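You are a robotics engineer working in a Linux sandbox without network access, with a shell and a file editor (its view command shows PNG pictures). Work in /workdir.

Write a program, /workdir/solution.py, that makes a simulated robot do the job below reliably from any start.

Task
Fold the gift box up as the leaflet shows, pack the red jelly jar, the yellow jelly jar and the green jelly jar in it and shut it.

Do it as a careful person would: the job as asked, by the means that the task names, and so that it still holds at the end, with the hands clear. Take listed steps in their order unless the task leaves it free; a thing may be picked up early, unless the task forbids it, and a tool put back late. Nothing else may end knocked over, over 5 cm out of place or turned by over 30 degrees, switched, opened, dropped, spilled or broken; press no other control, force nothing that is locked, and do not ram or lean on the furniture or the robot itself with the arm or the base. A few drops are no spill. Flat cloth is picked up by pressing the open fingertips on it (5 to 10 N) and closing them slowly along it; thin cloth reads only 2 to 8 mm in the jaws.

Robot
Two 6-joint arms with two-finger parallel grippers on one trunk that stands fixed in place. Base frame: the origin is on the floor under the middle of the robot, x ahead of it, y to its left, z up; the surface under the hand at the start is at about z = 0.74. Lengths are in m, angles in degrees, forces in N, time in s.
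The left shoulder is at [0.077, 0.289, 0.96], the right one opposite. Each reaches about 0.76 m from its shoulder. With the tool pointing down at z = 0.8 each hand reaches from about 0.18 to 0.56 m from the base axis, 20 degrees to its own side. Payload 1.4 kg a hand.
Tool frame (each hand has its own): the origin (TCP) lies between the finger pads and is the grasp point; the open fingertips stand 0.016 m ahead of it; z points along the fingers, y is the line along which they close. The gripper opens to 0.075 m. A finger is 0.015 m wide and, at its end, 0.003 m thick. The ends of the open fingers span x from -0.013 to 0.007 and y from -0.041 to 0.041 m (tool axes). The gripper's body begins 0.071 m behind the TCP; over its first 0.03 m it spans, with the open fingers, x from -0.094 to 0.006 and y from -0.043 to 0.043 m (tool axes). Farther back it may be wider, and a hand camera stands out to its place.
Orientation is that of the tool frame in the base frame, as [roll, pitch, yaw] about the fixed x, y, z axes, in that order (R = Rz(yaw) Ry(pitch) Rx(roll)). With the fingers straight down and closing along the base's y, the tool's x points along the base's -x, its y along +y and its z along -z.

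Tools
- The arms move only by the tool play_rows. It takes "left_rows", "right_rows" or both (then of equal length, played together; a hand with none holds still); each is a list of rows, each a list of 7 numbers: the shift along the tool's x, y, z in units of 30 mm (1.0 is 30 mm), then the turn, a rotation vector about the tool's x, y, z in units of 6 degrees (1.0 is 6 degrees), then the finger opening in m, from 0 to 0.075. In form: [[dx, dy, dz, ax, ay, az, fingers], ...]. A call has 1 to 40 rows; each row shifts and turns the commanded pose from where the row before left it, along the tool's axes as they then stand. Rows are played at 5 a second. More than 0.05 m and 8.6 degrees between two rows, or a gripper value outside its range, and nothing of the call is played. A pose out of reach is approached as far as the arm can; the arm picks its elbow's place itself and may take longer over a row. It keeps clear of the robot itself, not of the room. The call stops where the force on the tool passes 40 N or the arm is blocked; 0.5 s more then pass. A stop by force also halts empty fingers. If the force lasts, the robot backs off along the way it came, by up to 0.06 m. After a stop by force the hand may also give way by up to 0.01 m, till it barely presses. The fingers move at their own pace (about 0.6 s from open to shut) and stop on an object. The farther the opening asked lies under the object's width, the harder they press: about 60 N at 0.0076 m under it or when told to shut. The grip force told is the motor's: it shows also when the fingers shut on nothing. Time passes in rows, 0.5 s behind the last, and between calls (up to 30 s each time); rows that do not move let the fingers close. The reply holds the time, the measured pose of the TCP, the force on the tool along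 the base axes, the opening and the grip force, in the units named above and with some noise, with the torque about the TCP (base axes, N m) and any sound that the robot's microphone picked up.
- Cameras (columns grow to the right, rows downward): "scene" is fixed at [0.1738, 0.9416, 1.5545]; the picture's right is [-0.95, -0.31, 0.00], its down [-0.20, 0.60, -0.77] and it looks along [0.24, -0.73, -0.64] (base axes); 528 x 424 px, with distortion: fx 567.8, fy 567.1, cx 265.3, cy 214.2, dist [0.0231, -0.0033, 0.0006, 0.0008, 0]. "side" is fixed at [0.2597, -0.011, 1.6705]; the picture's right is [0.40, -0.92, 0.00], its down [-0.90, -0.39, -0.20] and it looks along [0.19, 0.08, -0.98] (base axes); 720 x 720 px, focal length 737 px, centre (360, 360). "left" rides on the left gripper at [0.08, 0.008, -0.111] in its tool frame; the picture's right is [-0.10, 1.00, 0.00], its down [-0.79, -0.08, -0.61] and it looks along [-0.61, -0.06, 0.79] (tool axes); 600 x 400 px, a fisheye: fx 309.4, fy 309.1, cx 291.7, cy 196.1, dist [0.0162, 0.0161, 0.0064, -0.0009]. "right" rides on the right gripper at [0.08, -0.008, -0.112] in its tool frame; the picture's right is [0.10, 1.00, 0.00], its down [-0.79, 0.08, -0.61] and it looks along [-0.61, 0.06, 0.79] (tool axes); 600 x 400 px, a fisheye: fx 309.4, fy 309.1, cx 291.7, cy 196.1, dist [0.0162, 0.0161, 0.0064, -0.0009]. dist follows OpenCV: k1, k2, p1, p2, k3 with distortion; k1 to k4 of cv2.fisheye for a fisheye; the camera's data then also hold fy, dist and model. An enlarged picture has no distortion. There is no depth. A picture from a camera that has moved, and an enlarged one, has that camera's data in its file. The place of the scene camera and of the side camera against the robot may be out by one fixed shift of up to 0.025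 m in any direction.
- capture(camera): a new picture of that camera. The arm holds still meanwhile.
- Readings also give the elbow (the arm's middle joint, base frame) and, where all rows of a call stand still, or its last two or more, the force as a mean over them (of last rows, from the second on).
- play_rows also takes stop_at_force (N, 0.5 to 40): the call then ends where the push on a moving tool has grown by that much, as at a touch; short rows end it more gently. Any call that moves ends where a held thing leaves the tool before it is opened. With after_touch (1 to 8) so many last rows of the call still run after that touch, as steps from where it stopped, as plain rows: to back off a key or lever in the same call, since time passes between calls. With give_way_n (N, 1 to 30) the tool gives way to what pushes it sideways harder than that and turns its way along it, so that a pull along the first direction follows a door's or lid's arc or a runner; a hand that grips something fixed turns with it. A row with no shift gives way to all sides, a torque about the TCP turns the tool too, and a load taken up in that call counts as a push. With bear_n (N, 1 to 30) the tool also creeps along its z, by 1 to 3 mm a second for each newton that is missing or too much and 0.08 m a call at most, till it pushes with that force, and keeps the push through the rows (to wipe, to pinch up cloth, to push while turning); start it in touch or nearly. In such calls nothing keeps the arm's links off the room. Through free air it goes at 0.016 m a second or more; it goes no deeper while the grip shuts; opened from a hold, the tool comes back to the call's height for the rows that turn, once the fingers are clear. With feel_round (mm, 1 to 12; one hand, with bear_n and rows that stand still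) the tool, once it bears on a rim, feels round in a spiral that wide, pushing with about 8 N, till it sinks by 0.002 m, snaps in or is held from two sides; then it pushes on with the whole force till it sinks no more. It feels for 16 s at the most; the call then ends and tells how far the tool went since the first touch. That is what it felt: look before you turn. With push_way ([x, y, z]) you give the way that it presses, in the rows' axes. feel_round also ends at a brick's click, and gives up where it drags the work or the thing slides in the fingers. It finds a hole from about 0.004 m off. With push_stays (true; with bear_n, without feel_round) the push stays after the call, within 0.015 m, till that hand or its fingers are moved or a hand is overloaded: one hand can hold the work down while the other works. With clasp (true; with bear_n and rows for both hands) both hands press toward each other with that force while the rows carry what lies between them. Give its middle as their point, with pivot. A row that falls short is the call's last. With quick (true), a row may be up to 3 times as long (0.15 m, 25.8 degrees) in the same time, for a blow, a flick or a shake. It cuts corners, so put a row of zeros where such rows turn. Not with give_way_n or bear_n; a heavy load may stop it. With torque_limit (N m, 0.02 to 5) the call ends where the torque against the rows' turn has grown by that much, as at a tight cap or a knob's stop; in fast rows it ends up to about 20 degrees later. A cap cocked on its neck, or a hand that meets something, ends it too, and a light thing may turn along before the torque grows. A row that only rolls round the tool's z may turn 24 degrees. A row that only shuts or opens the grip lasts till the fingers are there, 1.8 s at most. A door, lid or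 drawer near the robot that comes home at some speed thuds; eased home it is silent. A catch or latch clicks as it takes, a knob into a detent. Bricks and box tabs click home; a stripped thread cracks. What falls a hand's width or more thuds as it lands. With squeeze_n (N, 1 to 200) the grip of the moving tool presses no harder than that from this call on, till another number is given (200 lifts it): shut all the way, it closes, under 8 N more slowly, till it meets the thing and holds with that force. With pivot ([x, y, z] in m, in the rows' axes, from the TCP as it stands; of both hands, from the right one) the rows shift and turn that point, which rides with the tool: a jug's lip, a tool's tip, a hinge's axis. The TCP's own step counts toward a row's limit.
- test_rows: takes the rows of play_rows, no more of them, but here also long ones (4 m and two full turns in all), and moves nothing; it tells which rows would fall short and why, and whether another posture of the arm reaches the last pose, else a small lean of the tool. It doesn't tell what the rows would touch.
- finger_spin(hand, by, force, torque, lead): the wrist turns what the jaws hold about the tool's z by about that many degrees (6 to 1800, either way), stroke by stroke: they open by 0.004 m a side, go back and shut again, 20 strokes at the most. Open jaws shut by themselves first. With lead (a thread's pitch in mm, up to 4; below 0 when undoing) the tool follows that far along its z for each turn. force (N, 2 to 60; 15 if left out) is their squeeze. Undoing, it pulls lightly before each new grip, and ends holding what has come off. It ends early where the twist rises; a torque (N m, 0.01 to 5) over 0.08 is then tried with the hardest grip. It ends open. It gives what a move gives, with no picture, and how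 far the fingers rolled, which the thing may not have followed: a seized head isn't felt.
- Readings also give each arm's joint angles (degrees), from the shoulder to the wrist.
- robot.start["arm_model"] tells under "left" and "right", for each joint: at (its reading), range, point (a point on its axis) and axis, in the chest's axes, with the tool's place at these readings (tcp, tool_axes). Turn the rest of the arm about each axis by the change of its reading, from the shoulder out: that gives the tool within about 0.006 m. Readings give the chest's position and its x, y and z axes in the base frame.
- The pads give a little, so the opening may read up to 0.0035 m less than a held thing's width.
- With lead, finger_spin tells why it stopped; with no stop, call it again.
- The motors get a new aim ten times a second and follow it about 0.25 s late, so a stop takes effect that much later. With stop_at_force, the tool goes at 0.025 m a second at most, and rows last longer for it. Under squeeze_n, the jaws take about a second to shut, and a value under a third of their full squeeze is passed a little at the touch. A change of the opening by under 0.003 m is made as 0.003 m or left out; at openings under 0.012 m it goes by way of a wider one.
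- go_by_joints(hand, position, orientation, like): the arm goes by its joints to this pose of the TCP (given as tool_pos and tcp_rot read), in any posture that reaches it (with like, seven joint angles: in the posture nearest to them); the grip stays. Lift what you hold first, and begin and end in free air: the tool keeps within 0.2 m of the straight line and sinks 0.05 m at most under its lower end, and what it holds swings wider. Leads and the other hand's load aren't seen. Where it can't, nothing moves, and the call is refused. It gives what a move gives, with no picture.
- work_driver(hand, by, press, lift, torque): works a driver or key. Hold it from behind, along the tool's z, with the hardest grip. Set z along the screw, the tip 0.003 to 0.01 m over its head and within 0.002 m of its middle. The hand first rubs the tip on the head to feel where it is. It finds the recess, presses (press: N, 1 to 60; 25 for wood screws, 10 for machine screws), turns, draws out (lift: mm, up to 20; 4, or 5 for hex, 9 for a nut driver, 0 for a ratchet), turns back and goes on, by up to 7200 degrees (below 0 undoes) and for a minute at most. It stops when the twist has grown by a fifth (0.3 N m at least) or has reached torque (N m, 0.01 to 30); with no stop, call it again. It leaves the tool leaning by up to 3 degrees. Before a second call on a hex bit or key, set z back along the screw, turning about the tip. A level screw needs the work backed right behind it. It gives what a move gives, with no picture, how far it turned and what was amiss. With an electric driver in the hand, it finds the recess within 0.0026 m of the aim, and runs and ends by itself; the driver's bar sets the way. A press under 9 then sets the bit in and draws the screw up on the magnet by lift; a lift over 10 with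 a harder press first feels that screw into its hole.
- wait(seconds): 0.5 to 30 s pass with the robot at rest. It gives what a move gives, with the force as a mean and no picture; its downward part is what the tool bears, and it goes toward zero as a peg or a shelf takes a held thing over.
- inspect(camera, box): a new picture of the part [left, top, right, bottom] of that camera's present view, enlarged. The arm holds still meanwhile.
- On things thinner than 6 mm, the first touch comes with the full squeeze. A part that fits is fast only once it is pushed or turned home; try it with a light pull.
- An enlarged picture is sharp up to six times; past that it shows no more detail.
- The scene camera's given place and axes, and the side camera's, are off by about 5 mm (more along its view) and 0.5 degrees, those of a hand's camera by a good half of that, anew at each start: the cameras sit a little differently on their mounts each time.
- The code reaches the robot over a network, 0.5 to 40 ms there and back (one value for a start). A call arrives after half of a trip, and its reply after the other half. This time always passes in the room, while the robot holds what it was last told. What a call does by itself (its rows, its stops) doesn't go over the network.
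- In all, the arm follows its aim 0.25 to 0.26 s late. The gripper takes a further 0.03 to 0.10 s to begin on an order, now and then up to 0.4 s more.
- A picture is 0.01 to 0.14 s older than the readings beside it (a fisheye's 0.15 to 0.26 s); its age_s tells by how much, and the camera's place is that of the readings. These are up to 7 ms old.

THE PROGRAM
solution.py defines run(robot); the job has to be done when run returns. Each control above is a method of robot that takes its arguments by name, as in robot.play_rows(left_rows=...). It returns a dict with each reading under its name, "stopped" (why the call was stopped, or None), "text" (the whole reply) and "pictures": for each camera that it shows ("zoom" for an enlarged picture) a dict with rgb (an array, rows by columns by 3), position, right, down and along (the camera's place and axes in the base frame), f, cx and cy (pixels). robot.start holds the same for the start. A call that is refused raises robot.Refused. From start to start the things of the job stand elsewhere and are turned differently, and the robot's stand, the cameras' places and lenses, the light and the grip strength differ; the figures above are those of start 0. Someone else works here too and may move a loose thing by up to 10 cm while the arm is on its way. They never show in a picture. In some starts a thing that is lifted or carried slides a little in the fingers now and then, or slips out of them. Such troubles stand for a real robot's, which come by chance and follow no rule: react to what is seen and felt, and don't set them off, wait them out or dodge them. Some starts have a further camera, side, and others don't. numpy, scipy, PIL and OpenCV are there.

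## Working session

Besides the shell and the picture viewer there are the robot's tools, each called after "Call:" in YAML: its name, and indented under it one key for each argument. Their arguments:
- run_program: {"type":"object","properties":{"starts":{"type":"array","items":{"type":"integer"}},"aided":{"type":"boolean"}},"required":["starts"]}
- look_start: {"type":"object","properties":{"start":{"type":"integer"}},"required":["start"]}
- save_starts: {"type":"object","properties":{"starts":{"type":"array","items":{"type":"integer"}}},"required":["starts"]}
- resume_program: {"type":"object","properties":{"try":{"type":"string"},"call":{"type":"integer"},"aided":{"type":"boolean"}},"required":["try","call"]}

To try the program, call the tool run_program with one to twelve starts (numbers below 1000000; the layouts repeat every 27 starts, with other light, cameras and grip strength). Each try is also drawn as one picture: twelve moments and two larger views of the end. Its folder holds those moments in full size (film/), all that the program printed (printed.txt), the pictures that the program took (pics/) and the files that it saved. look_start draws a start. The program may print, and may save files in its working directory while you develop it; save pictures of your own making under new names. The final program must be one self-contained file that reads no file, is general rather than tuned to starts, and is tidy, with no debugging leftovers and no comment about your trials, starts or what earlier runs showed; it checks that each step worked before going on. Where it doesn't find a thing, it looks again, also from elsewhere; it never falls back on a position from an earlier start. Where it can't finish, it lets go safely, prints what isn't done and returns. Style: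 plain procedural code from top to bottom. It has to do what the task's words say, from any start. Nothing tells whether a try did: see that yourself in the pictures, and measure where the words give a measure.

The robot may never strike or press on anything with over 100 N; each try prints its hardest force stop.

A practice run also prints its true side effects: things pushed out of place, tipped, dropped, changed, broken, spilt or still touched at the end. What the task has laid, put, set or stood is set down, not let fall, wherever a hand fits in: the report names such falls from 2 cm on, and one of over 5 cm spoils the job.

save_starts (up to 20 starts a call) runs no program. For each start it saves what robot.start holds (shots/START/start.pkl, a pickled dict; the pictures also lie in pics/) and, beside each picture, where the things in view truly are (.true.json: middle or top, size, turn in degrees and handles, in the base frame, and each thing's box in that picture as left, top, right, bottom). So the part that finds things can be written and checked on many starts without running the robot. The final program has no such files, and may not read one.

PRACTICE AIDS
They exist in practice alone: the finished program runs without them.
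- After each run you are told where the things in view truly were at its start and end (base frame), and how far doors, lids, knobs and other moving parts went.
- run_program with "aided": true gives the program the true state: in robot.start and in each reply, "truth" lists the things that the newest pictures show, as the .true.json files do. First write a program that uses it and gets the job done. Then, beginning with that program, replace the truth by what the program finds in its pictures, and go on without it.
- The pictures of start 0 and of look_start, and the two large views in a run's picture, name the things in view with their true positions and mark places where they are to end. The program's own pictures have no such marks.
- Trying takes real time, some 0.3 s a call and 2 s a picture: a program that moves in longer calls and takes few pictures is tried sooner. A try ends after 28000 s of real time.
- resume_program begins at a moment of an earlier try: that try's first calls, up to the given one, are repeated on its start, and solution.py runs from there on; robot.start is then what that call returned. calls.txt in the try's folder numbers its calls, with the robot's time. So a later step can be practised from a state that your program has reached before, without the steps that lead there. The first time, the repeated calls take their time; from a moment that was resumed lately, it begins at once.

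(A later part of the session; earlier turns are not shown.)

```bash
cd /workdir; cat src/d_cam.py src/e_edges.py src/f_track.py
```

```text
# ---------------------------------------------------------------- cameras
LENS = np.array([0.08, 0, -0.111])
SIGHT = np.array([-0.37, 0, 0.93])
FINGER = [(16, -6, 3), (-12, -33, 10), (-42, -62, 21), (-66, -95, 28)]


def project(cam, P):
    """Pixels of the points P (..., 3), and their depth."""
    d = np.asarray(P) - cam["position"]
    x, y, z = d @ cam["right"], d @ cam["down"], d @ cam["along"]
    if cam.get("model") == "fisheye":
        r = np.hypot(x, y) + 1e-12
        t = np.arctan2(r, z)
        k = cam["dist"]
        s = t * (1 + t**2 * (k[0] + t**2 * (k[1] + t**2 * (k[2] + t**2 * k[3])))) / r
        x, y = x * s, y * s
    else:
        x, y = x / np.maximum(z, 1e-3), y / np.maximum(z, 1e-3)
        if cam.get("model") == "radial":
            k = cam["dist"]
            r2 = np.minimum(x * x + y * y, 1.5)
            s = 1 + r2 * (k[0] + r2 * (k[1] + r2 * k[4]))
            x, y = (x * s + 2 * k[2] * x * y + k[3] * (r2 + 2 * x * x),
                    y * s + 2 * k[3] * x * y + k[2] * (r2 + 2 * y * y))
    return np.stack([cam["cx"] + cam["f"] * x, cam["cy"] + cam.get("fy", cam["f"]) * y], -1), z


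def camera_axes(cam):
    return np.stack([cam["right"], cam["down"], cam["along"]], 1)


def placed(cam, position, axes):
    return {**cam, "position": position, "right": axes[:, 0], "down": axes[:, 1], "along": axes[:, 2]}


def nudged(cam, x):
    """The camera shifted by x[:3] and turned by x[3:]."""
    return placed(cam, cam["position"] + x[:3], rotmat(x[3:6]) @ camera_axes(cam))


def wrist_camera(arm, q, seat, offset, shift, mount):
    """Place and axes of a wrist camera for the joint readings q and a calibration."""
    p, R = forward(arm, q + offset)[:2]
    return p + shift + R @ (seat[0] + mount[:3]), R @ rotmat(mount[3:]) @ seat[1]


def develop(cam):
    """Add to a picture its brightness and its two colour ratios, as logarithms, the table being about neutral."""
    logs = np.log(cv2.GaussianBlur(cam["rgb"].astype(np.float32), (0, 0), 0.8) + 4)
    light = logs.mean(2)
    ratios = cv2.GaussianBlur(logs[..., :2] - logs[..., 1:], (0, 0), 0.7)
    ratios -= np.median(ratios[light > np.median(light)], axis=0)
    return {"free": np.pad(np.ones_like(light)[5:-5, 5:-5], 5), **cam, "light": light, "warm": ratios[..., 0], "pale": ratios[..., 1],
            "card": np.minimum(ratios[..., 0] + 0.5 * ratios[..., 1], 0.5)}


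def read(image, pixels):
    """The image's values at pixels (..., 2)."""
    flat = np.reshape(pixels, (-1, 2)).astype(np.float32)
    rows = np.pad(flat, ((0, -len(flat) % 512 + 512), (0, 0))).reshape(-1, 512, 2)
    values = cv2.remap(image, rows, None, cv2.INTER_LINEAR, borderMode=cv2.BORDER_REPLICATE)
    return values.ravel()[:len(flat)].reshape(np.shape(pixels)[:-1])


def in_picture(view, pixels, depth):
    return (depth > 0.03) & (read(view["free"], pixels) > 0.5)


def free_of_gripper(cam, p, R, gap):
    """The part of a wrist picture that the hand's own fingers and body leave free."""
    hidden = np.zeros(cam["rgb"].shape[:2], np.float32)
    for side in (1, -1):
        rings = [[(x, side * (gap * 500 + y), z) for x in (back, 7) for y in (0, wide)] for z, back, wide in FINGER]
        for part in [a + b for a, b in zip(rings, rings[1:])]:
            pixels = project(cam, p + np.array(part) @ R.T / 1000)[0]
            cv2.fillConvexPoly(hidden, cv2.convexHull(np.int32(pixels)), 1)
    hidden[int(project(cam, p + R @ [0.007, 0, -0.06])[0][1]):] = 1
    return np.pad(1 - cv2.dilate(hidden, np.ones((9, 9)))[5:-5, 5:-5], 5)


def wrist_view(hand):
    """A picture of a wrist camera, placed by the calibration."""
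    arm = S.arm[hand]
    cam = S.robot.capture(camera=hand)["pictures"][hand]
    p, R = read_pose(hand)
    seat = R.T @ (cam["position"] - p), R.T @ camera_axes(cam)
    q, free = read_joints(hand), free_of_gripper(cam, p, R, opening(hand))
    cam = placed(cam, *wrist_camera(arm, q, seat, arm.offset, arm.shift, arm.mount))
    return develop({**cam, "q": q, "seat": seat, "free": free})


def scene_view():
    return develop(S.robot.capture(camera="scene")["pictures"]["scene"])


def viewpoint(hand, target, toward, tilt, distance, gap=0.0):
    """Waypoint from which the wrist camera sees a place over the fingers, looking toward a bearing."""
    R = lean(toward, tilt, toward)
    return via(hand, target - distance * R @ SIGHT, R, gap, point=LENS)

# ---------------------------------------------------------------- fitting a model's edges to pictures
def across(view, points, tangents):
    """Pixels of points on edges, the picture's directions across these edges, and which of them are in the picture."""
    pixels, depth = project(view, points)
    along = project(view, points + 0.001 * tangents)[0] - pixels
    along /= np.linalg.norm(along, axis=-1, keepdims=True) + 1e-9
    return pixels, along[..., ::-1] * [-1, 1], in_picture(view, pixels, depth)


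def profile(image, pixels, normals, offsets):
    """The image's values at offsets across each edge, smoothed along it."""
    spots = pixels[:, None] + normals[:, None] * offsets[:, None]
    along = normals[:, None, ::-1] * [2, -2]
    return (read(image, spots - along) + read(image, spots) + read(image, spots + along)) / 3


def evidence(view, channel, pixels, normals, sides, reach):
    """How much the picture looks like the edges (0 to 1), at offsets up to reach across them.

    An edge with a side has the thing's colour on that side alone; any other has it on both."""
    offsets = np.arange(-reach - 2, reach + 2.5)
    colour = profile(view[channel], pixels, normals, offsets)
    light = profile(view["light"], pixels, normals, offsets)
    step, shade = colour[:, 3:-1] - colour[:, 1:-3], np.abs(light[:, 3:-1] - light[:, 1:-3])
    rim = np.clip(sides[:, None] * step / 0.08 + shade / 0.3, 0, None)
    fold = (shade / 0.1 + np.abs(step) / 0.12) * np.clip(np.minimum(colour[:, 4:], colour[:, :-4]) / 0.06, 0, 1)
    strength = np.where(sides[:, None] == 0, fold, rim)
    padded = np.pad(strength, ((0, 0), (2, 2)), "edge")
    peak = strength / (np.max([padded[:, k:k + 2 * reach + 1] for k in range(5)], 0) + 1e-6)
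    return offsets[2:-2], peak**4 * strength**3 / (strength**3 + 0.25)


def snap(edges_at, spread, channel="card", reach=10, play_px=1.5):
    """The numbers x, expected within spread of zero, that lay a model's edges on those of the pictures.

    edges_at(x) lists for each view (view, a function from x to the visible edge points, their tangents, their sides).
    Each picture may also shift by about play_px. Gives x, its precision and the share of the edges that was found."""
    count, sets = len(spread), edges_at(np.zeros(len(spread)))
    spread = np.r_[spread, [play_px] * 2 * len(sets)]
    x = np.zeros(len(spread))
    for reach, blurs in ((reach, (reach / 2, reach / 3, reach / 5)), (4, (2, 1.3, 0.9))):
        slopes, weights = [], []
        for k, (view, points_at, tangents, sides) in enumerate(sets):
            pixels, normals, seen = across(view, points_at(x[:count]), tangents)
            slope = np.zeros((len(pixels), len(x)))
            for i, dx in enumerate(np.diag(spread[:count] / 100)):
                slope[:, i] = ((project(view, points_at(x[:count] + dx))[0] - pixels) * normals).sum(1) / dx[i]
            own = slice(count + 2 * k, count + 2 * k + 2)
            slope[:, own] = normals
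            offsets, weight = evidence(view, channel, (pixels + x[own])[seen], normals[seen], sides[seen], reach)
            slopes.append(slope[seen])
            weights.append(weight)
        slope, weight, dx = np.vstack(slopes), np.vstack(weights), np.zeros(len(x))
        for blur in np.repeat(blurs, 4):
            near = weight * np.exp(-0.5 * ((offsets - (slope @ dx)[:, None]) / blur) ** 2)
            trust = near.sum(1) / (near.sum(1) + 0.25) / (4 * blur**2)
            precision = slope.T @ (slope * trust[:, None]) + np.diag(spread**-2)
            dx = np.linalg.solve(precision, slope.T @ (trust * (near @ offsets) / (near.sum(1) + 1e-9)) - x / spread**2)
        x += dx
        if reach > 4:
            sets = edges_at(x[:count])
    return x[:count], precision[:count, :count], near.max(1).sum() / max(len(near), 20)


def contrast(view, channel, points, tangents, sides, shifts, width):
    """For each shift of an outline: how much more colour lies just inside it than just outside."""
    normals = across(view, points + shifts.mean(0), tangents)[1] * sides[:, None]
    pixels, depth = project(view, points + shifts[:, None])
    image = cv2.blur(view[channel], (width, width))
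    step = read(image, pixels + width * normals) - read(image, pixels - width * normals)
    return (np.clip(step, -0.15, 0.15) * in_picture(view, pixels, depth)).sum(1)


def grid(half_x, half_y, step):
    """Level shifts that fill a rectangle."""
    x, y = np.meshgrid(*(np.arange(-int(half / step), int(half / step) + 1) * step for half in (half_x, half_y)))
    return np.stack([x.ravel(), y.ravel(), np.zeros(x.size)], 1)

# ---------------------------------------------------------------- seeing the box
def make_edges(step=5.0):
    """Points along all edges and creases (panel, x, y, direction), and the lines that bound each panel."""
    points, fences = [], []
    for index, (_, crease, axis, outline) in enumerate(PANELS.values()):
        corners, fence = np.array(outline), []
        for a, b in zip(corners, np.roll(corners, -1, 0)):
            length = np.linalg.norm(b - a)
            along = (b - a) / length
            out = along[::-1] * [1, -1]
            out *= np.sign(out @ (a - corners.mean(0)))
            fence.append([*out, out @ a + 0.7])
            if crease is None or abs(((a + b) / 2 - crease) @ np.abs(axis[::-1])) > 1:
                count = max(1, round(length / step))
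                points += [[index, *(a + (b - a) * (i + 0.5) / count), *along] for i in range(count)]
        fences.append(np.array(fence))
    return np.array(points), fences


EDGES, FENCES = make_edges()


def box_frames(centre, yaw, angles):
    """The axes and origins (m, robot's frame) of all panels."""
    axes, origins = map(np.array, zip(*panel_frames(angles).values()))
    return turn(UP, yaw) @ axes, origins @ turn(UP, yaw).T / 1000 + [*centre, TABLE]


def edge_points(frames, edges):
    axes, origins = (f[edges[:, 0].astype(int)] for f in frames)
    return origins + (axes[:, :, 0] * edges[:, 1:2] + axes[:, :, 1] * edges[:, 2:3]) / 1000


def first_hit(frames, eye, points):
    """For the rays from the eye through the points: the first panel met (-1: none) and at what share of the way."""
    panel, share = np.full(len(points), -1), np.full(len(points), np.inf)
    for index, (axes, origin, fence) in enumerate(zip(*frames, FENCES)):
        start, rays = (eye - origin) @ axes * 1000, (points - eye) @ axes * 1000
        way = -start[2] / (rays[:, 2] + 1e-9)
        hit = (fence[:, :2] @ (start[:2] + way[:, None] * rays[:, :2]).T < fence[:, 2:]).all(0) & (way > 0) & (way < share)
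        panel[hit], share[hit] = index, way[hit]
    return panel, share


def visible_edges(view, frames, edges=EDGES):
    """The edge points that a view shows, their tangents, and on which side the card is (0: on both)."""
    eye, points, normals = view["position"], edge_points(frames, edges), frames[0][:, :, 2]
    axes = frames[0][edges[:, 0].astype(int)]
    tangents = axes[:, :, 0] * edges[:, 3:4] + axes[:, :, 1] * edges[:, 4:5]
    panel, share = first_hit(frames, eye, points)
    aside = np.cross(points - eye, tangents)
    size = np.linalg.norm(aside, axis=1)
    keep = (share > 1) | (np.abs(((points - frames[1][panel]) * normals[panel]).sum(1)) < 0.0013)
    keep &= size > 0.3 * np.linalg.norm(points - eye, axis=1)
    edges, points, tangents, aside = edges[keep], points[keep], tangents[keep], aside[keep] / size[keep, None]
    (a, b), shares = np.reshape(first_hit(frames, eye, np.vstack([points + 0.0025 * aside, points - 0.0025 * aside])), (2, 2, -1))
    a, b = a.astype(int), b.astype(int)
    sides = (a >= 0) * 1.0 - (b >= 0)
    apart = np.abs(((frames[1][a] - frames[1][b]) * normals[a]).sum(1)) > 0.008
    keep = (sides != 0) | (a >= 0) & (apart | (np.abs((normals[a] * normals[b]).sum(1)) < 0.87))
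    return edges[keep], tangents[keep], sides[keep]


def search_pose(views, half_x, half_y, swing):
    """Put the box where its outline stands out best, within a rectangle and a turn of where it is thought to be."""
    step = max(0.004, max(half_x, half_y) / 16)
    shifts, best = grid(half_x, half_y, step), (-np.inf,)
    for yaw in S.yaw + np.linspace(-swing, swing, 1 + 2 * round(swing / (500 * step))):
        frames, score = box_frames(S.centre, yaw, S.angle), 0
        for view in views:
            edges, tangents, sides = visible_edges(view, frames, EDGES[::3])
            rim = sides != 0
            width = max(2, round(step * view["f"] / np.linalg.norm(view["position"] - on_box(0, 0))))
            score += contrast(view, "card", edge_points(frames, edges[rim]), tangents[rim], sides[rim], shifts, width)
        best = max(best, (score.max(), yaw, score.argmax()))
    S.centre, S.yaw = S.centre + shifts[best[2], :2], wrap(best[1])
    if step > 0.006:
        search_pose(views, 1.5 * step, 1.5 * step, 750 * step)


def fit_box(views, folds=()):
    """Refine the box's place and the named crease angles."""
    def frames_at(x):
        return box_frames(S.centre + x[:2], S.yaw + x[2], {**S.angle, **{n: S.angle[n] + a for n, a in zip(folds, x[3:])}})

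    def edges_at(x):
        found = [(view, *visible_edges(view, frames_at(x))) for view in views]
        return [(view, lambda x, e=edges: edge_points(frames_at(x), e), *rest) for view, edges, *rest in found]

    x = snap(edges_at, np.r_[0.006, 0.006, 3, [4] * len(folds)])[0]
    S.centre, S.yaw = S.centre + x[:2], wrap(S.yaw + x[2])
    S.angle.update({n: S.angle[n] + a for n, a in zip(folds, x[3:])})


def support(views, angles):
    """For the box with these crease angles: how well each edge point in view is borne out, and if it is on the outline."""
    frames, found, rim = box_frames(S.centre, S.yaw, angles), [], []
    for view in views:
        edges, tangents, sides = visible_edges(view, frames)
        pixels, normals, seen = across(view, edge_points(frames, edges), tangents)
        offsets, weight = evidence(view, "card", pixels[seen], normals[seen], sides[seen], 4)
        found.append((weight * np.exp(-(offsets / 4) ** 2)).max(1))
        rim.append(sides[seen] != 0)
    return np.concatenate(found), np.concatenate(rim)


def agreement(views, angles):
    found, rim = support(views, angles)
    return (found - np.where(rim, 0.45, 0.25)).sum()


def outline_share(views):
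    """The share of the box's outline that the views bear out."""
    found, rim = support(views, S.angle)
    return (found[rim] > 0.35).sum() / max(rim.sum(), 100)


def track(views, shift, swing, folds):
    """Find the box in the views. folds gives for each crease that may have changed (expected, lowest, highest)."""
    S.angle.update({name: expected for name, (expected, _, _) in folds.items()})
    search_pose(views, shift, shift, swing)
    fit_box(views)
    for name in (n for n in PANELS if n in folds):
        trials = np.arange(folds[name][1], folds[name][2] + 1, 3.0)
        S.angle[name] = max(trials, key=lambda a: agreement(views, {**S.angle, name: a}))
    fit_box(views, list(folds))
    return outline_share(views)


def nearby(*names, by=12):
    return {n: (S.angle[n], S.angle[n] - by, S.angle[n] + by) for n in names}


def box_state():
    return S.centre, S.yaw, dict(S.angle)


def set_box(state):
    S.centre, S.yaw = state[:2]
    S.angle.update(state[2])


def locate(views, shift, swing, folds):
    """Find the box where a step should have left it, or else wherever and however it is; gives the share seen."""
    before, results = box_state(), []
    loose = {**nearby(*(n for n in ("front", "back", "lid", "tuck") if S.angle["back"] > 20), by=24), **folds}
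    between = [{n: (S.angle[n] + t * (a - S.angle[n]), low, high) for n, (a, low, high) in loose.items()}
               for t in (1, 0.5, 0)]
    for search in [(shift, swing, folds)] + [(0.12, 45, guess) for guess in between] + [(0.25, 180, loose)]:
        set_box(before)
        results.append((track(views, *search), box_state()))
        if results[-1][0] > 0.85:
            break
    share, state = max(results, key=lambda result: result[0])
    set_box(state if share > 0.4 else before)
    return share


def watch(toward=60):
    """Take both hands out to where their cameras see the box from either side."""
    target = np.array([*np.clip(on_box(0, 25)[:2], [0.38, -0.05], [0.48, 0.15]), TABLE + 0.04])
    play({h: [aloft(h), viewpoint(h, target, -SIDE[h] * toward, 25, 0.4, WIDE)] for h in HANDS},
         step=0.04, hold=SETTLE, squeeze_n=200)
    views = [wrist_view(h) for h in HANDS]
    park(*HANDS)
    return views


def look(shift=0.015, swing=6, folds={}):
    """See where the box is and how it is folded; if it isn't made out, look again from elsewhere."""
    for toward in (60, 40, 80):
        if locate(watch(toward), shift, swing, folds) > 0.65:
            return
    raise Trouble("the box cannot be made out")
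```

```bash
cd /workdir; cat src/g_cal.py src/h_seejar.py src/k_slide.py src/w_main.py
```

```text
# ---------------------------------------------------------------- calibrating the arms on the flat blank
CALIBRATION_SPREAD = np.r_[0.02, 0.01, 0.01, 0.05, 0.05, 0.05, [0.04] * 3, [0.004] * 3, [0.005] * 3]


def align_camera(view, shift, swing):
    """Place a camera by the flat blank; gives the view so placed, that pose's precision and the share of outline seen."""
    centre, yaw = S.centre, S.yaw
    search_pose([view], shift, shift, swing)
    back = turn(UP, yaw - S.yaw)
    view = placed(view, [*centre, 0] + back @ (view["position"] - [*S.centre, 0]), back @ camera_axes(view))
    S.centre, S.yaw = centre, yaw
    eye, frames = view["position"], box_frames(centre, yaw, {})
    edges, tangents, sides = visible_edges(view, frames)
    points = edge_points(frames, edges)

    def points_at(x):
        return eye + (points - eye - x[:3]) @ rotmat(x[3:])

    x, precision, _ = snap(lambda x: [(view, points_at, tangents, sides)], np.repeat([0.01, 0.05], 3),
                           reach=20, play_px=0.01)
    view = nudged(view, x)
    return view, precision, outline_share([view])


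def survey_poses(hand, count):
    """Varied reachable poses from which the wrist camera sees the flat blank, in an order of short ways."""
    arm, side, poses = S.arm[hand], SIDE[hand], []
    rng = np.random.default_rng(1)
    for _ in range(3000):
        toward = rng.uniform(-180, 180) if len(poses) % 2 else -side * rng.uniform(0, 100)
        R = lean(toward, rng.uniform(0, 50), -side * rng.uniform(-40, 110))
        sight = R @ [-0.45, 0, 0.89]
        p = on_box(rng.uniform(-100, 100), rng.uniform(-60, 100)) - sight * rng.uniform(0.22, 0.34) - R @ LENS
        ends = np.array([p, p + R @ LENS, p - 0.22 * R[:, 2], p + R @ [-0.097, 0, -0.07]])
        if ends[:, 2].min() < 0.85 or sight[2] > -0.6 or ends[:, 0].min() < 0.22 or ends[:, 0].max() > 0.6 \
                or side * p[1] < -0.15 or not reaches(hand, p, R, TCP):
            continue
        poses.append(inverse(arm, p, R, arm.at)[0])
        if len(poses) == count:
            break
    ordered = [arm.goal[:6]]
    while poses:
        ordered.append(poses.pop(int(np.argmin([np.abs(q - ordered[-1]).max() for q in poses]))))
    return ordered[1:]


def fit_arm(arm, sightings):
    """Set the joint offsets, base shift and camera mount that explain the camera poses seen; gives the misfit."""
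    def misfit(x):
        out = [x / CALIBRATION_SPREAD]
        for view, weight in sightings:
            p, R = wrist_camera(arm, view["q"], view["seat"], x[:6], x[6:9], x[9:])
            out.append(weight @ np.r_[p - view["position"], rotvec(R @ camera_axes(view).T)])
        return np.concatenate(out)

    fit = least_squares(misfit, np.r_[arm.offset, arm.shift, arm.mount], x_scale=CALIBRATION_SPREAD,
                        loss="soft_l1", f_scale=2.0, ftol=1e-4)
    arm.offset, arm.shift, arm.mount = fit.x[:6], fit.x[6:9], fit.x[9:]
    return np.sqrt(np.mean(fit.fun[15:] ** 2))


def calibrate(hand):
    """Look at the blank from many poses and learn where this arm truly is; False if the pictures don't agree."""
    arm, sightings, misfit, misses = S.arm[hand], [], np.inf, 0
    for q in survey_poses(hand, 14):
        play({hand: [np.r_[q, 0.0]]}, step=0.04, hold=SETTLE)
        learn_sag(hand, 0.3)
        view, precision, share = align_camera(wrist_view(hand), *((0.06, 8) if len(sightings) < 3 else (0.02, 3)))
        if share > 0.8:
            cover = np.linalg.inv(precision) + np.diag(np.repeat([0.0007, 0.0025], 3) ** 2)
            sightings.append((view, np.linalg.cholesky(np.linalg.inv(cover)).T))
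            misfit = fit_arm(arm, sightings)
        misses += share <= 0.8
        if misses > 4:
            break
    park(hand)
    return misses <= 4 and misfit < 1.6


def find_blank(view):
    """Search the whole table in one view for the flat blank; tells whether it is found."""
    S.centre, S.yaw = np.array([0.43, 0.08]), 0
    search_pose([view], 0.22, 0.3, 180)
    fit_box([view])
    return align_camera(view, 0.04, 4)[2] > 0.7


def table_views():
    """Views of the whole table, each from another place."""
    yield develop(S.robot.start["pictures"]["scene"])
    for y in (0.08, 0.2, -0.05):
        for hand in HANDS:
            view = look_at(hand, np.array([0.44, y, TABLE]), 0.4)
            park(hand)
            yield view


def get_bearings():
    """Find the blank and calibrate both arms on it; both hands' cameras must then agree on where it lies."""
    S.angle = dict.fromkeys(PANELS, 0.0)
    for view in table_views():
        if find_blank(view) and all(calibrate(hand) for hand in HANDS):
            drift = np.mean([S.arm[h].shift for h in HANDS], 0) * [1, 1, 0]
            S.centre = S.centre - drift[:2]
            for hand in HANDS:
                S.arm[hand].shift = S.arm[hand].shift - drift
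            if locate(watch(), 0.015, 6, {}) > 0.8:
                return
        for hand in HANDS:
            S.arm[hand].offset, S.arm[hand].shift, S.arm[hand].mount = np.zeros(6), np.zeros(3), np.zeros(6)
    raise Trouble("the flat box was not found")

# ---------------------------------------------------------------- seeing the jars
JAR = 0.021
CIRCLE = np.stack([np.cos(np.arange(36) * np.pi / 18), np.sin(np.arange(36) * np.pi / 18), np.zeros(36)], 1)


def tinted(view, colour):
    """The view with a channel that shows one jar's colour."""
    warm, pale = view["warm"], view["pale"]
    tint = {"red": 0.25 * (warm - np.maximum(pale, 0)), "green": -0.35 * warm,
            "yellow": 0.22 * (pale - 1.5 * np.maximum(warm - 0.25, 0) - 2 * np.maximum(-warm, 0))}[colour]
    return {**view, "jar": np.clip(tint, 0, 0.2)}


def jar_outline(view, middle, axes):
    """Points of a jar's outline in a view, their tangents and their inner sides; the jar's axis is the last of axes."""
    eye, out, up = view["position"] - middle, CIRCLE @ axes.T, axes[:, 2]
    facing = out @ eye > JAR
    points, tangents = [], []
    for end in (1, -1):
        rim = facing != (end * up @ eye > JAR)
        points += list(JAR * (out[rim] + end * up))
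        tangents += list(np.cross(up, out[rim]))
    for i in np.flatnonzero(facing != np.roll(facing, 1)):
        points += [JAR * (out[i] + h * up) for h in np.linspace(-0.85, 0.85, 7)]
        tangents += [up] * 7
    points, tangents = middle + np.array(points), np.array(tangents)
    pixels, normals, _ = across(view, points, tangents)
    return points, tangents, np.sign(((project(view, middle)[0] - pixels) * normals).sum(1))


def fit_jar(views, middle, axes):
    """Refine the place of a jar's middle; gives it and the share of the outline that is seen."""
    def edges_at(x):
        found = [(view, *jar_outline(view, middle + [*x, 0], axes)) for view in views]
        return [(view, lambda y, p=points: p + [*(y - x), 0], *rest) for view, points, *rest in found]

    x, _, share = snap(edges_at, np.array([0.01, 0.01]), "jar", reach=14, play_px=1.0)
    return middle + [*x, 0], share


def spot_jar(views, colour, around, half):
    """Where the middle of a jar stands within half of a place, or None."""
    views = [tinted(view, colour) for view in views]
    places, score = np.array([*around[:2], TABLE + JAR + 0.001]) + grid(half, half, 0.005), 0
    probes = np.vstack([0.013 * CIRCLE[::9] + 0.015 * UP, 0.008 * CIRCLE[::12] - 0.008 * UP, 0.05 * CIRCLE[::6]])
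    for view in views:
        pixels, depth = project(view, places[:, None] + probes)
        tint = read(cv2.blur(view["jar"], (3, 3)), pixels) * in_picture(view, pixels, depth)
        score = score + np.maximum(tint[:, :7].mean(1) - tint[:, 7:].mean(1), 0)
    if score.max() < 0.07:
        return None
    middle, share = fit_jar(views, places[score.argmax()], np.eye(3))
    return middle if share > 0.2 else None


def look_at(hand, place, distance=0.25):
    """A view of a place on the table from one hand's camera."""
    toward = bearing(place - S.arm[hand].point[0])
    play({hand: [viewpoint(hand, place, toward, 20, distance, WIDE)]}, step=0.04, hold=SETTLE)
    return wrist_view(hand)


def find_jar(colour, guess=None):
    """Look for a jar where it is thought to be, then in the scene camera, then all over the table."""
    middle = np.array([0.5, -0.05, TABLE])
    sweep = [np.array([x, y, TABLE]) for x, y in ((0.4, -0.2), (0.6, -0.2), (0.62, 0.05), (0.6, 0.25), (0.4, 0.35))]
    for place in ([] if guess is None else [guess]) + [None] + sweep:
        if place is None:
            place = spot_jar([scene_view()], colour, middle, 0.45)
        for _ in range(3):
            if place is None:
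                break
            hand = "right" if place[1] < 0.15 else "left"
            aimed, place = place, spot_jar([look_at(hand, place, 0.33)], colour, place, 0.2)
            if hand == "left":
                park(hand)
            if place is not None and np.linalg.norm((place - aimed)[:2]) < 0.04:
                S.jars[colour] = place
                return
    raise Trouble("the %s jar was not found" % colour)

# ---------------------------------------------------------------- sliding the flat blank over the table
HUB = (0, 45)
TURNING_PLACE = np.array([0.42, 0.085])


def drag_axes(hand, track):
    """Tool axes with which a hand reaches the whole track, its fingertips trailing if they can."""
    back = track[0] - track[-1]
    outward = track.mean(0) - S.arm[hand].point[0]
    for way, tilt in ((back, 8), (outward, 0), (outward, 8), (outward, 15), (outward, 25)):
        R = lean(bearing(way), tilt)
        if all(reaches(hand, p, R) for p in (track[0], track[0] + 0.02 * UP, track[-1], track[-1] - back * 0.1)):
            return R


def drag(tracks):
    """Press closed fingertips on the card and lead them along their tracks."""
    axes = {h: drag_axes(h, t) for h, t in tracks.items()}
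    if any(R is None for R in axes.values()):
        raise Trouble("the blank lies out of reach")
    points = {h: corner(axes[h], -UP) for h in tracks}
    hover({h: (t[0], axes[h], points[h]) for h, t in tracks.items()})
    press, ways, ends, pulls = -10 * UP, {}, {}, {}
    for h, t in tracks.items():
        t = t + land(h, t[0], axes[h], points[h]) - t[0]
        heading = np.gradient(t, axis=0)
        heading /= np.linalg.norm(heading, axis=1)[:, None] + 0.0003
        ways[h] = [aim(h, p, axes[h], 0, press + 5.5 * d, points[h]) for p, d in zip(t, heading)]
        ends[h], pulls[h] = t[-1], press + 5.5 * heading[-1]
    play(ways, step=0.012)
    extra = {h: np.zeros(3) for h in tracks}
    for _ in range(3):
        lag = {h: (ends[h] - where(h, points[h])[0]) * [1, 1, 0] for h in tracks}
        if max(np.linalg.norm(v) for v in lag.values()) < 0.002:
            break
        extra = {h: np.clip(extra[h] + lag[h], -0.015, 0.015) for h in tracks}
        play({h: [via(h, ends[h] + extra[h], axes[h], 0, pulls[h], points[h])] for h in tracks}, step=0.008)
    ends = {h: where(h, points[h])[0] for h in tracks}
    play({h: [via(h, p, axes[h], 0, press, points[h]), via(h, p + 0.006 * UP, axes[h], point=points[h])]
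          for h, p in ends.items()}, step=0.012)
    play({h: [via(h, p + 0.07 * UP, axes[h])] for h, p in ends.items()})


def off_place():
    return np.r_[TURNING_PLACE - on_box(*HUB)[:2], 0]


def shift_blank():
    """One hand draws the blank toward the turning place."""
    start = on_box(0, 0, CARD)
    shift = off_place()
    end = start + shift
    end[0] = max(end[0], min(start[0], TURNING_PLACE[0] - 0.03))
    hand = "left" if start[1] + end[1] > 0 else "right"
    drag({hand: np.linspace(start, end, 8)})
    S.centre = S.centre + (end - start)[:2]
    look(shift=0.05, swing=25)


def off_blank(place):
    """How far a place lies outside the flat blank."""
    spot = tuple(map(float, in_box(place)[:2]))
    return -max(cv2.pointPolygonTest(np.float32(panel[3]), spot, True) for panel in PANELS.values()) / 1000


def on_card(place):
    return all(off_blank(place + 0.014 * way) < 0.003 for way in CIRCLE[::6])


def turn_blank():
    """Both hands, far apart, turn the blank about its hub till the lid lies to the left."""
    hub, swing = on_box(*HUB, CARD), np.clip(wrap(-S.yaw) * 1.15, -46, 46)
    way = turn(UP, -swing / 2)[:, 1]
    radius = next((r for r in (0.135, 0.125, 0.11) if on_card(hub + r * way) and on_card(hub - r * way)), 0.095)
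    steps = np.linspace(0, swing, 4 + int(abs(swing) / 8))
    drag({h: np.array([hub + SIDE[h] * radius * turn(UP, a) @ way for a in steps]) for h in HANDS})
    S.yaw += swing / 1.15
    S.centre = hub[:2] - (box_axes() @ [*HUB, 0])[:2] / 1000
    look(shift=0.04, swing=25)


def blank_near():
    return np.linalg.norm(off_place()) < 0.025


def blank_turned():
    return abs(wrap(S.yaw)) < 5


def blank_placed():
    return np.linalg.norm(off_place()) < 0.013 and blank_turned()

# ---------------------------------------------------------------- the job
EAR_IN = 72


def let_go():
    """Put back a jar that is still held, open both hands and draw them clear."""
    if S.carried and holds_jar(S.carried[0]):
        hand, middle, R = S.carried
        play({hand: [via(hand, place, R, point=TCP) for place in
                     (np.r_[where(hand, TCP)[0][:2], TABLE + 0.115], np.r_[middle[:2], TABLE + 0.115])]})
        set_jar_down(hand, middle, R)
    S.carried = None
    for hand in HANDS:
        take_reading_as_goal(hand)
        if where(hand)[0][2] < TABLE + 0.22:
            grip(hand, max(opening(hand) + 0.012, 0.035), squeeze_n=200)
            withdraw(hand, 0.05)
            play({hand: [aloft(hand)]})


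def until(done, step, what, tries=3):
    """Do a step, again if need be, till its result is seen."""
    for _ in range(tries):
        if done():
            return
        try:
            step()
        except Trouble as trouble:
            print("Trying again, as %s." % trouble)
            let_go()
            look(0.06, 20, {name: (a, a - 30, a + 60) for name, a in S.angle.items() if abs(a) > 10})
    if not done():
        raise Trouble(what)


def lay_out():
    """Clear the jars away and bring the flat blank in front of the robot, lid to the left."""
    for colour in COLOURS:
        find_jar(colour)
    until(lambda: not possible_moves(), store_jar, "the jars could not be moved aside", 7)
    look(0.03)
    until(blank_near, shift_blank, "the flat box could not be drawn near", 4)
    for _ in range(16):
        for colour in filter(in_the_way, COLOURS):
            find_jar(colour, S.jars[colour])
        until(lambda: not possible_moves(), store_jar, "the jars could not be moved aside", 7)
        if blank_placed():
            return
        (turn_blank if blank_near() and not blank_turned() else shift_blank)()
    raise Trouble("the flat box could not be turned")


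def raise_walls():
    angle = S.angle
    until(lambda: angle["tuck"] > 9 or angle["back"] > 20, lambda: crimp("left", "tuck", -20, 208.7, 260.2),
          "the lid could not be lifted off the table")
    until(lambda: angle["front"] > 9, lambda: crimp("left", "front", -32, -51, -108.3),
          "the front wall could not be lifted off the table")
    until(lambda: angle["back"] > 76, raise_back, "the back wall does not stand")
    until(lambda: angle["front"] > 74, raise_front, "the front wall does not stand")


def close_sides():
    until(box_placed, place_box, "the box could not be turned")
    for hand in HANDS[::-1]:
        until(lambda: ears_in(hand), lambda: fold_ears(hand), "the %s ears are not folded in" % hand)
    until(lambda: S.angle["back"] > 80, straighten_back, "the back wall does not stand")
    for hand in HANDS:
        until(box_placed, place_box, "the box could not be put straight")
        until(lambda: side_done(hand), lambda: roll_side(hand), "the %s side wall is not locked" % hand)


def pack():
    until(lambda: S.angle["lid"] < -10, lean_lid_back, "the lid is in the way")
    for colour in COLOURS:
        until(lambda: packed(colour), lambda: pack_jar(colour), "the %s jar is not packed" % colour)
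    look()


def shut():
    for hand in HANDS[::-1]:
        until(lambda: S.angle["wing" + MARK[hand]] > 88, lambda: fold_wing(hand), "the %s wing is not folded" % hand)
    until(lambda: S.angle["tuck"] > 30, bend_tuck, "the tuck is not folded")
    until(lid_shut, shut_lid, "the lid is not shut")


def run(robot):
    wake(robot)
    try:
        get_bearings()
        lay_out()
        raise_walls()
        close_sides()
        pack()
        shut()
        print("The box is folded, packed and shut.")
    except Trouble as trouble:
        print("Not done: %s." % trouble)
        let_go()
    park(*HANDS)
```

```bash
cd /workdir; cat src/l_walls.py src/m_sides.py src/n_jars.py
```

```text
# ---------------------------------------------------------------- the front and back walls
FOLDING_PLACE = np.array([0.42, 0.035])


def crimp(hand, panel, x, crease, edge):
    """Start a flap that lies flat: one fingertip presses behind its crease, the other takes its edge and rolls it up."""
    outward, width, gap = box_axes()[:, 1] * np.sign(crease), abs(edge - crease) / 1000, WIDE
    axis = np.cross(outward, UP)
    flat = lean(0, 0, wrap(2 * bearing(axis)) / 2)
    inner = finger(flat, gap + 0.002, outward)
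    R = turn(axis, -np.degrees(CARD / 1000 / gap)) @ flat
    place = on_box(x, crease, CARD) - 0.008 * outward
    hover({hand: (place, R, inner)}, gap)
    place = land(hand, place, R, inner)
    load = inner * [1, 0.5, 1]
    play({hand: [aim(hand, place + R @ (load - inner), R, gap, -20 * UP, load)]}, step=0.004)
    grip(hand, width - 0.004, hold=6, squeeze_n=12)
    inner = finger(flat, opening(hand) + 0.002, outward)
    place = where(hand, inner)[0]
    play({hand: [aim(hand, place, turn(axis, a) @ flat, width - 0.004, -20 * UP, inner)
                 for a in np.linspace(0, 32, 7)]}, hold=5)
    R = turn(axis, 32) @ flat
    grip(hand, WIDE, hold=2)
    play({hand: [via(hand, place + height * UP, R, WIDE, point=inner) for height in (0, 0.07)]}, step=0.02)
    look(shift=0.015, folds={panel: (15, 0, 40)})


def hold_down(hand, x, y, R):
    """Press the base on the table with the closed fingertips."""
    point, place = corner(R, -UP), on_box(x, y, CARD)
    hover({hand: (place, R, point)})
    place = land(hand, place, R, point)
    play({hand: [aim(hand, place, R, 0, -16 * UP, point)]}, step=0.008)
    return place, R, point


def lift_off(hand, held, height):
    place, R, point = held
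    play({hand: [aim(hand, place + h * UP, R, point=point) for h in (0, height)]}, step=0.012)


def pushing(hand, R, panel, x, y, angles, newtons=0.0, along=0.0):
    """Waypoint at which the closed fingertips push on the outer face of a panel, and along it toward its crease."""
    place, Q = on_panel(panel, [x, y, -CARD / 2], angles)
    toward_crease = Q @ np.cross([*PANELS[panel][2], 0], UP)
    return aim(hand, place, R, 0, newtons * Q[:, 2] + along * toward_crease, corner(R, Q[:, 2]))


def sweep(hand, R, wall, x, stations, newtons, along=0.0, **options):
    """Push a wall through stations (angle, distance from its crease); newtons is the push 50 mm from the crease."""
    way = np.sign(PANELS[wall][1][1])
    play({hand: [pushing(hand, R, wall, x, way * (51 + r), {wall: a}, newtons * 50 / r, along)
                 for a, r in stations]}, **options)


def get_under(hand, R, x, y):
    """Slide the fingertips over the table under a raised edge."""
    point, outward = corner(R, -UP), np.sign(y)
    hover({hand: (on_box(x, y + 12 * outward), R, point)})
    play({hand: [aim(hand, on_box(x, y + d * outward), R, point=point) for d in (12, -12)]}, step=0.008)


def overbend(hand, R, wall, x):
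    """Press a wall far over and keep it there a while, so that it stands upright once it has sprung back."""
    top = 146 if S.angle[wall] < 55 else 152
    sweep(hand, R, wall, x, [(140, 46)], 2.5, 4, step=0.008)
    sweep(hand, R, wall, x, [(top, 45)], top - 141, 4, step=0.008, hold=50)
    sweep(hand, R, wall, x, [(140, 39), (130, 36), (120, 33)], 2, 3, step=0.01)
    sweep(hand, R, wall, x, [(105, 30), (90, 28), (70, 28)], 0.5, 1, step=0.012)
    withdraw(hand, 0.1)


def raise_back():
    held = hold_down("right", 44, -35, box_axes() @ lean(77, 43, -6))
    R, x, start = box_axes() @ lean(-90, 52), 5, S.angle["back"] - 8
    if start < 6:
        get_under("left", R, x, 260)
    else:
        sweep("left", R, "back", x, [(start, 250), (start, 194)], 0)
    sweep("left", R, "back", x, [(a, 194) for a in (6, *range(15, 130, 10)) if a > start], 2.5, step=0.025)
    sweep("left", R, "back", x, [(115, 194), (105, 194), (95, 192), (90, 170), (87, 130), (85, 90), (83, 55)], 1)
    sweep("left", R, "back", x, [(a, 53) for a in range(85, 125, 10)], 2.5, step=0.012)
    sweep("left", R, "back", x, [(127, 50), (131, 48)], 2.5, 4, step=0.01)
    lift_off("right", held, 0.004)
    withdraw("right", 0.13, -0.1 * box_axes()[:, 1])
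    overbend("left", R, "back", x)
    look(shift=0.05, swing=16, folds={"back": (86, 0, 110), "lid": (0, -20, 20), "tuck": (15, 0, 35),
                                      "back ear+": (0, -36, 12), "back ear-": (0, -36, 12)})


def raise_front():
    round_lid = [via("left", on_box(-155, 130, 230), DOWN), via("left", on_box(-155, -35, 220), lean(0, 10)),
                 via("left", on_box(-50, -15, 95), lean(35, 20, -3))]
    play({"left": round_lid})
    held = hold_down("left", 45, 18, box_axes() @ lean(45, 20, -3))
    R, x = box_axes() @ lean(75, 52, -3), -60
    get_under("right", R, x, -107)
    sweep("right", R, "front", x, [(a, 50) for a in range(25, 135, 10)], 2.5, step=0.012)
    overbend("right", R, "front", x)
    park("right")
    lift_off("left", held, 0.07)
    play({"left": round_lid[::-1]})
    look(shift=0.03, swing=10, folds={"front": (86, 0, 110), "back": (S.angle["back"], 65, 100),
                                      "front ear+": (0, -36, 12), "front ear-": (0, -36, 12)})


def stance(hand, toward, tilt, spin):
    """Tool axes relative to the box, given for the left hand and mirrored for the right."""
    if hand == "right":
        toward, spin = 180 - toward, 180 - spin
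    return box_axes() @ lean(toward, tilt, spin)


def hold_front(hand):
    """Grip the front wall near the hand's own end; gives the grip's place and axes on the box."""
    R = stance(hand, 0, 38, 0)
    place = on_panel("front", [END[hand] * 58, -89, 0], {"front": 90})[0]
    play({hand: [aloft(hand, place, R, 0.04)]}, step=0.04)
    hover({hand: (place + 0.03 * UP, R, TIP)}, 0.04, 0.05)
    move(hand, place, step=0.015)
    grip(hand, 0, hold=5, squeeze_n=50)
    if not 0.0005 < opening(hand) < 0.004:
        raise Trouble("the %s hand missed the front wall" % hand)
    return in_box(place), box_axes().T @ R


def release_front(hand):
    grip(hand, 0.035)
    move(hand, goal_pose(hand)[0] + 0.05 * UP)
    withdraw(hand, 0.08)


def box_placed():
    return np.linalg.norm(S.centre - FOLDING_PLACE) < 0.012 and abs(wrap(S.yaw + 90)) < 4


def place_box():
    """Take the box by its front wall and turn it on the folding place, lid away from the robot."""
    spot, axes = hold_front("left")
    start, yaw, swing = S.centre, S.yaw, wrap(-90 - S.yaw)
    way = []
    for t in np.linspace(0, 1, 2 + int(abs(swing) / 12)):
        bow = [0, 0.035 * np.sin(np.pi * t) * abs(swing) / 90]
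        S.centre, S.yaw = start + (FOLDING_PLACE - start) * t + bow, yaw + swing * t
        way.append(aim("left", on_box(*spot) + 0.003 * UP, box_axes() @ axes))
    play({"left": way + [aim("left", on_box(*spot), box_axes() @ axes, push=-2 * UP)]}, step=0.02)
    release_front("left")
    look(shift=0.02, swing=10, folds=nearby("front", "back"))

# ---------------------------------------------------------------- the ears and the side walls
def fold_flap(hand, flap, x, y, axes_at, top, newtons, hold):
    """Push an upright flap round at the point (x, y), far past square, and let it spring back."""
    out = END[hand] * box_axes()[:, 0]

    def at(angle, push=0.0):
        return pushing(hand, axes_at(angle), flap, END[hand] * x, y, {flap: angle}, push)

    place, R = on_panel(flap, [END[hand] * x, y, -11], {flap: 0})[0], axes_at(0)
    play({hand: [via(hand, place + 0.08 * out + 0.06 * UP, R), aim(hand, place + 0.04 * out + 0.01 * UP, R)]}, hold=SETTLE)
    learn_sag(hand)
    play({hand: [aim(hand, place, R)]}, step=0.02)
    play({hand: [at(a, newtons) for a in (*range(0, top - 5, 15), top)]}, step=0.011, hold=hold)
    play({hand: [at(a) for a in range(top - 15, 50, -20)]}, step=0.015)
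    withdraw(hand, 0.1, 0.03 * out)


def fold_ears(hand):
    """With the other hand holding the box, fold in those ears at this hand's end that still stand out."""
    front, back = "front ear" + MARK[hand], "back ear" + MARK[hand]
    hold_front(OTHER[hand])
    if S.angle[back] < EAR_IN:
        fold_flap(hand, back, 123.5, 66, lambda a: blend(stance(hand, 25, 50, -30), stance(hand, 20, 40, -45),
                                                        (a - 20) / 140), 163, 1.2, 3)
    if S.angle[front] < EAR_IN:
        fold_flap(hand, front, 120.5, -83, lambda a: stance(hand, 0, 38, 0), 163, 1.2, 3)
    release_front(OTHER[hand])
    look(shift=0.015, folds={front: (86, -20, 115), back: (86, -20, 115), "back": (74, 55, 100), **nearby("front")})


def ears_in(hand):
    return min(S.angle["front ear" + MARK[hand]], S.angle["back ear" + MARK[hand]]) > EAR_IN


def straighten_back():
    """Push the back wall upright again from behind the lid's wing."""
    hold_front("right")
    R, start = stance("left", 10, 40, 0), S.angle["back"] - 10

    def at(angle, x=108):
        return via("left", on_panel("back", [-x, 169, -7], {"back": angle})[0], R)

    play({"left": [at(start, 175), at(start)]})
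    play({"left": [at(a) for a in np.linspace(start, 97, 5)]}, step=0.01, hold=5)
    play({"left": [at(80), at(70), at(70, 175)]}, step=0.02)
    release_front("right")
    look(shift=0.015, folds={"back": (85, 55, 100), **nearby("front", "lid")})


def roll_side(hand):
    """Raise the outer wall at this hand's end, roll the inner wall over the ears and press its tab home."""
    e, holder, y = END[hand], OTHER[hand], -24
    outer, top, inner = (name + MARK[hand] for name in ("outer", "top", "inner"))
    spot, axes = hold_front(holder)

    def tilted(degrees):
        pivot, Q = np.array([-e * 90.8, 0, 0]), turn([0, -e, 0], degrees)
        return aim(holder, on_box(*(pivot + Q @ (spot - pivot))) + 0.0006 * degrees * UP, box_axes() @ Q @ axes,
                   push=-2 * UP * (degrees == 0))

    def leaning(degrees):
        return box_axes() @ turn([0, e, 0], degrees) @ lean(90, 20, 90)

    def raising(angle):
        return pushing(hand, leaning(50), outer, e * np.interp(angle, [10, 70], [198, 188]), y, {outer: angle}, 1)

    def rolling(angle):
        R, first = leaning(np.interp(angle, [0, 95], [50, 0])), min(0.8 * angle, 88)
        place, Q = on_panel(inner, [e * np.interp(angle, [70, 130], [188, 194]), y, -CARD / 2],
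                            {outer: 90, top: first, inner: angle - first})
        gap = np.interp(angle, [10, 75], [0, 1]) * (np.interp(angle, [100, 130], [102, 97]) - e * in_box(place)[0]) / 1000
        return aim(hand, place, R, gap, 2 * Q[:, 2], finger(R, gap + 0.003, e * box_axes()[:, 0]))

    R = leaning(50)
    point = corner(R, -UP)
    play({holder: [tilted(3.5)]}, step=0.01)
    hover({hand: (on_box(e * 226, y, 2), R, point)})
    play({hand: [aim(hand, on_box(e * x, y, 4), R, point=point) for x in (226, 198)]}, step=0.01)
    play({hand: [raising(8)], holder: [tilted(0)]}, step=0.01)
    play({hand: [raising(a) for a in (20, 32, 44, 56, 68, 80, 90)]}, step=0.02)
    play({hand: [rolling(a) for a in range(10, 171, 10)]}, step=0.005, squeeze_n=200)
    clinch(hand, leaning(0), e * 88, y)
    play({hand: [via(hand, on_box(e * 170, -40, 150), stance(hand, 0, 38, 0), 0.03)]})
    release_front(holder)
    look(shift=0.015, folds={outer: (90, 0, 95), top: (90, 0, 110), inner: (90, 0, 110), **nearby("front", "back")})


def clinch(hand, R, x, y):
    """Squeeze a rolled wall together and draw it down till its tab clicks into the base."""
    clicks = S.clicks
    grip(hand, 0, hold=7, squeeze_n=35)
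    grip(hand, 0, squeeze_n=11)
    for newtons, z in ((17, 13), (22, 9)):
        play({hand: [aim(hand, on_box(x, y, z), R, 0, -newtons * UP)]}, step=0.004, hold=2)
        if S.clicks > clicks:
            break
    play({hand: [aim(hand, where(hand)[0], R)]}, step=0.01)
    grip(hand, 0.03, squeeze_n=200)
    withdraw(hand, 0.08)


def side_done(hand):
    return S.angle["outer" + MARK[hand]] > 82 and S.angle["top" + MARK[hand]] + S.angle["inner" + MARK[hand]] > 160


def lean_lid_back():
    """Bend the lid backward, out of the way of the jars."""
    hold_front("left")
    R = stance("right", 60, 45, 60)

    def at(angle, off=0.0, newtons=0.0):
        place, Q = on_panel("lid", [45, 200, CARD / 2 + off], {"lid": angle})
        return aim("right", place, R, 0, -newtons * Q[:, 2], corner(R, -Q[:, 2]))

    start = max(S.angle["lid"], -5)
    play({"right": [at(start, 40), at(start, 5)]})
    play({"right": [at(a, 0, 1.3) for a in np.linspace(start, -50, 6)]}, step=0.015, hold=10)
    play({"right": [at(-35), at(-15), at(0), at(0, 40)]}, step=0.02)
    release_front("left")
    look(shift=0.015, folds={"lid": (-20, -45, 20), **nearby("tuck")})

# ---------------------------------------------------------------- handling the jars
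GRASP = 0.01 * UP
JAR_GAP = 0.064
PACKING_TILT = 30
STORE = [np.array([x, y, TABLE + JAR + 0.001]) for x, y in ((0.515, -0.185), (0.592, -0.118), (0.58, -0.185))]
SLOTS = {"red": -47, "yellow": 0, "green": 47}


def apart(a, b):
    return np.linalg.norm((a - b)[:2])


def other_jars(colour):
    return [place for c, place in S.jars.items() if c != colour]


def jar_axes(hand, colour, middle, tilt, gap=JAR_GAP):
    """Tool axes with a given lean that reach a jar's place and keep the fingers off the other jars, or None."""
    best, radial = (-np.inf, 0, None), bearing(middle - S.arm[hand].point[0])
    for off in (0, 15, -15, 30, -30, 45, -45, 60, -60, 80, -80):
        room = 0.01
        for other in other_jars(colour):
            ahead, aside, _ = np.abs((other - middle) @ turn(UP, radial + off))
            room = min(room, np.hypot(max(ahead - 0.02, 0), aside - gap / 2 - 0.003) - JAR - 0.005)
        R = lean(radial + off, tilt, radial + off)
        if room > best[0] + 0.001 and reaches(hand, middle + GRASP, R, TCP):
            best = room, off, R
    return best[2]


def choose_grasp(colour, tilts):
    for hands, leans in (("right",), tilts[:2]), (HANDS, tilts):
        for tilt in leans:
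            for hand in hands:
                R = jar_axes(hand, colour, S.jars[colour], tilt)
                if R is not None:
                    return hand, tilt, R
    raise Trouble("the %s jar stands out of reach" % colour)


def holds_jar(hand):
    return 0.034 < opening(hand) < 0.047


def take_jar(colour, tilts):
    """Pick a jar up, after a last look at it from just above; gives the hand and its lean."""
    for _ in range(4):
        hand, tilt, R = choose_grasp(colour, tilts)
        guess = S.jars[colour]
        play({hand: [via(hand, guess + GRASP - 0.06 * R[:, 2] + 0.04 * UP, R, JAR_GAP, point=TCP)]}, step=0.04, hold=SETTLE)
        learn_sag(hand)
        seen = spot_jar([wrist_view(hand)], colour, guess, 0.04)
        if seen is None:
            find_jar(colour, guess)
            continue
        S.jars[colour] = seen
        if apart(seen, guess) < 0.008:
            break
    else:
        raise Trouble("the %s jar was not found again" % colour)
    play({hand: [via(hand, seen + GRASP + h * UP, R, JAR_GAP, point=TCP) for h in (0.045, 0.02, 0)]}, step=0.015)
    if where(hand, TCP)[0][2] > (seen + GRASP)[2] + 0.006:
        raise Trouble("the fingers did not get down round the %s jar" % colour)
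    grip(hand, 0, hold=6, squeeze_n=40)
    if not holds_jar(hand):
        raise Trouble("the %s hand missed the %s jar" % (hand, colour))
    S.carried = hand, seen, R
    play({hand: [via(hand, seen + GRASP + h * UP, R, point=TCP) for h in (0.03, 0.06)]}, step=0.02)
    return hand, tilt


def set_jar_down(hand, middle, R):
    """Lower the held jar on to a place, let go and rise clear of it."""
    play({hand: [via(hand, middle + GRASP + 0.024 * UP, R, point=TCP)]}, step=0.02, hold=SETTLE)
    if not holds_jar(hand):
        raise Trouble("a jar slipped out of the %s hand" % hand)
    learn_sag(hand)
    move(hand, middle + GRASP - 0.001 * UP, point=TCP, step=0.008, hold=1)
    gap = opening(hand) + 0.008
    grip(hand, gap)
    S.carried = None
    play({hand: [via(hand, middle + GRASP + h * UP, R, gap, point=TCP) for h in (0.035, 0.07)]}, step=0.02)


def in_the_way(colour):
    place = S.jars[colour]
    if min(apart(place, spot) for spot in STORE) < 0.008:
        return False
    return (place[0] < 0.505 or apart(place, np.r_[TURNING_PLACE, 0]) < 0.268
            or min(apart(place, spot) for spot in STORE) < 0.058
            or jar_axes("right", colour, place, PACKING_TILT) is None)


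def possible_moves():
    """The jars in the way, each with a free place in the store, the shortest way first."""
    moves = [(apart(S.jars[c], spot), c, spot) for c in COLOURS if in_the_way(c) for spot in STORE
             if off_blank(spot) > 0.03 and min(apart(spot, other) for other in other_jars(c)) > 0.052]
    return [move[1:] for move in sorted(moves, key=lambda move: move[0])]


def free_place(hand, colour, tilt):
    """A free place on the table that both this hand and the right one reach."""
    places = np.array([0.5, 0.0, TABLE + JAR + 0.001]) + grid(0.1, 0.15, 0.02)
    for place in sorted(places, key=lambda p: apart(p, S.jars[colour])):
        if (off_blank(place) > 0.03 or off_blank(place) < -0.025) \
                and min(apart(place, other) for other in other_jars(colour)) > 0.07 \
                and jar_axes(hand, colour, place, tilt) is not None \
                and jar_axes("right", colour, place, PACKING_TILT) is not None:
            return place
    raise Trouble("there is no free place for the %s jar" % colour)


def store_jar():
    """Stand one jar where it is clear of the folding."""
    colour, place = possible_moves()[0]
    hand, tilt = take_jar(colour, (30, 38, 45, 52))
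    if hand == "left":
        place = free_place(hand, colour, tilt)
    R = jar_axes(hand, colour, place, tilt, 0.05)
    if R is None:
        raise Trouble("the store is out of reach")
    play({hand: [via(hand, place + GRASP + 0.06 * UP, R, point=TCP)]})
    set_jar_down(hand, place, R)
    if hand == "left":
        park(hand)
    S.jars[colour] = place


def pack_jar(colour):
    x, R = SLOTS[colour], stance("right", 0, PACKING_TILT, 0)
    gate, slot = on_box(210, -25, 115), on_box(x, -2, CARD + 21)
    play({"right": [via("right", gate + 0.03 * UP, R, JAR_GAP, point=TCP)]}, step=0.04)
    take_jar(colour, (PACKING_TILT,))
    play({"right": [via("right", p, R, point=TCP) for p in (gate, on_box(x + 60, -20, 112), on_box(x, -6, 105))]})
    set_jar_down("right", slot, R)
    S.jars[colour] = slot
    play({"right": [via("right", p, R, JAR_GAP, point=TCP) for p in (on_box(x + 30, -15, 115), gate)]})


def packed(colour):
    x, y, _ = in_box(S.jars[colour])
    return abs(x) < 62 and abs(y) < 28
```

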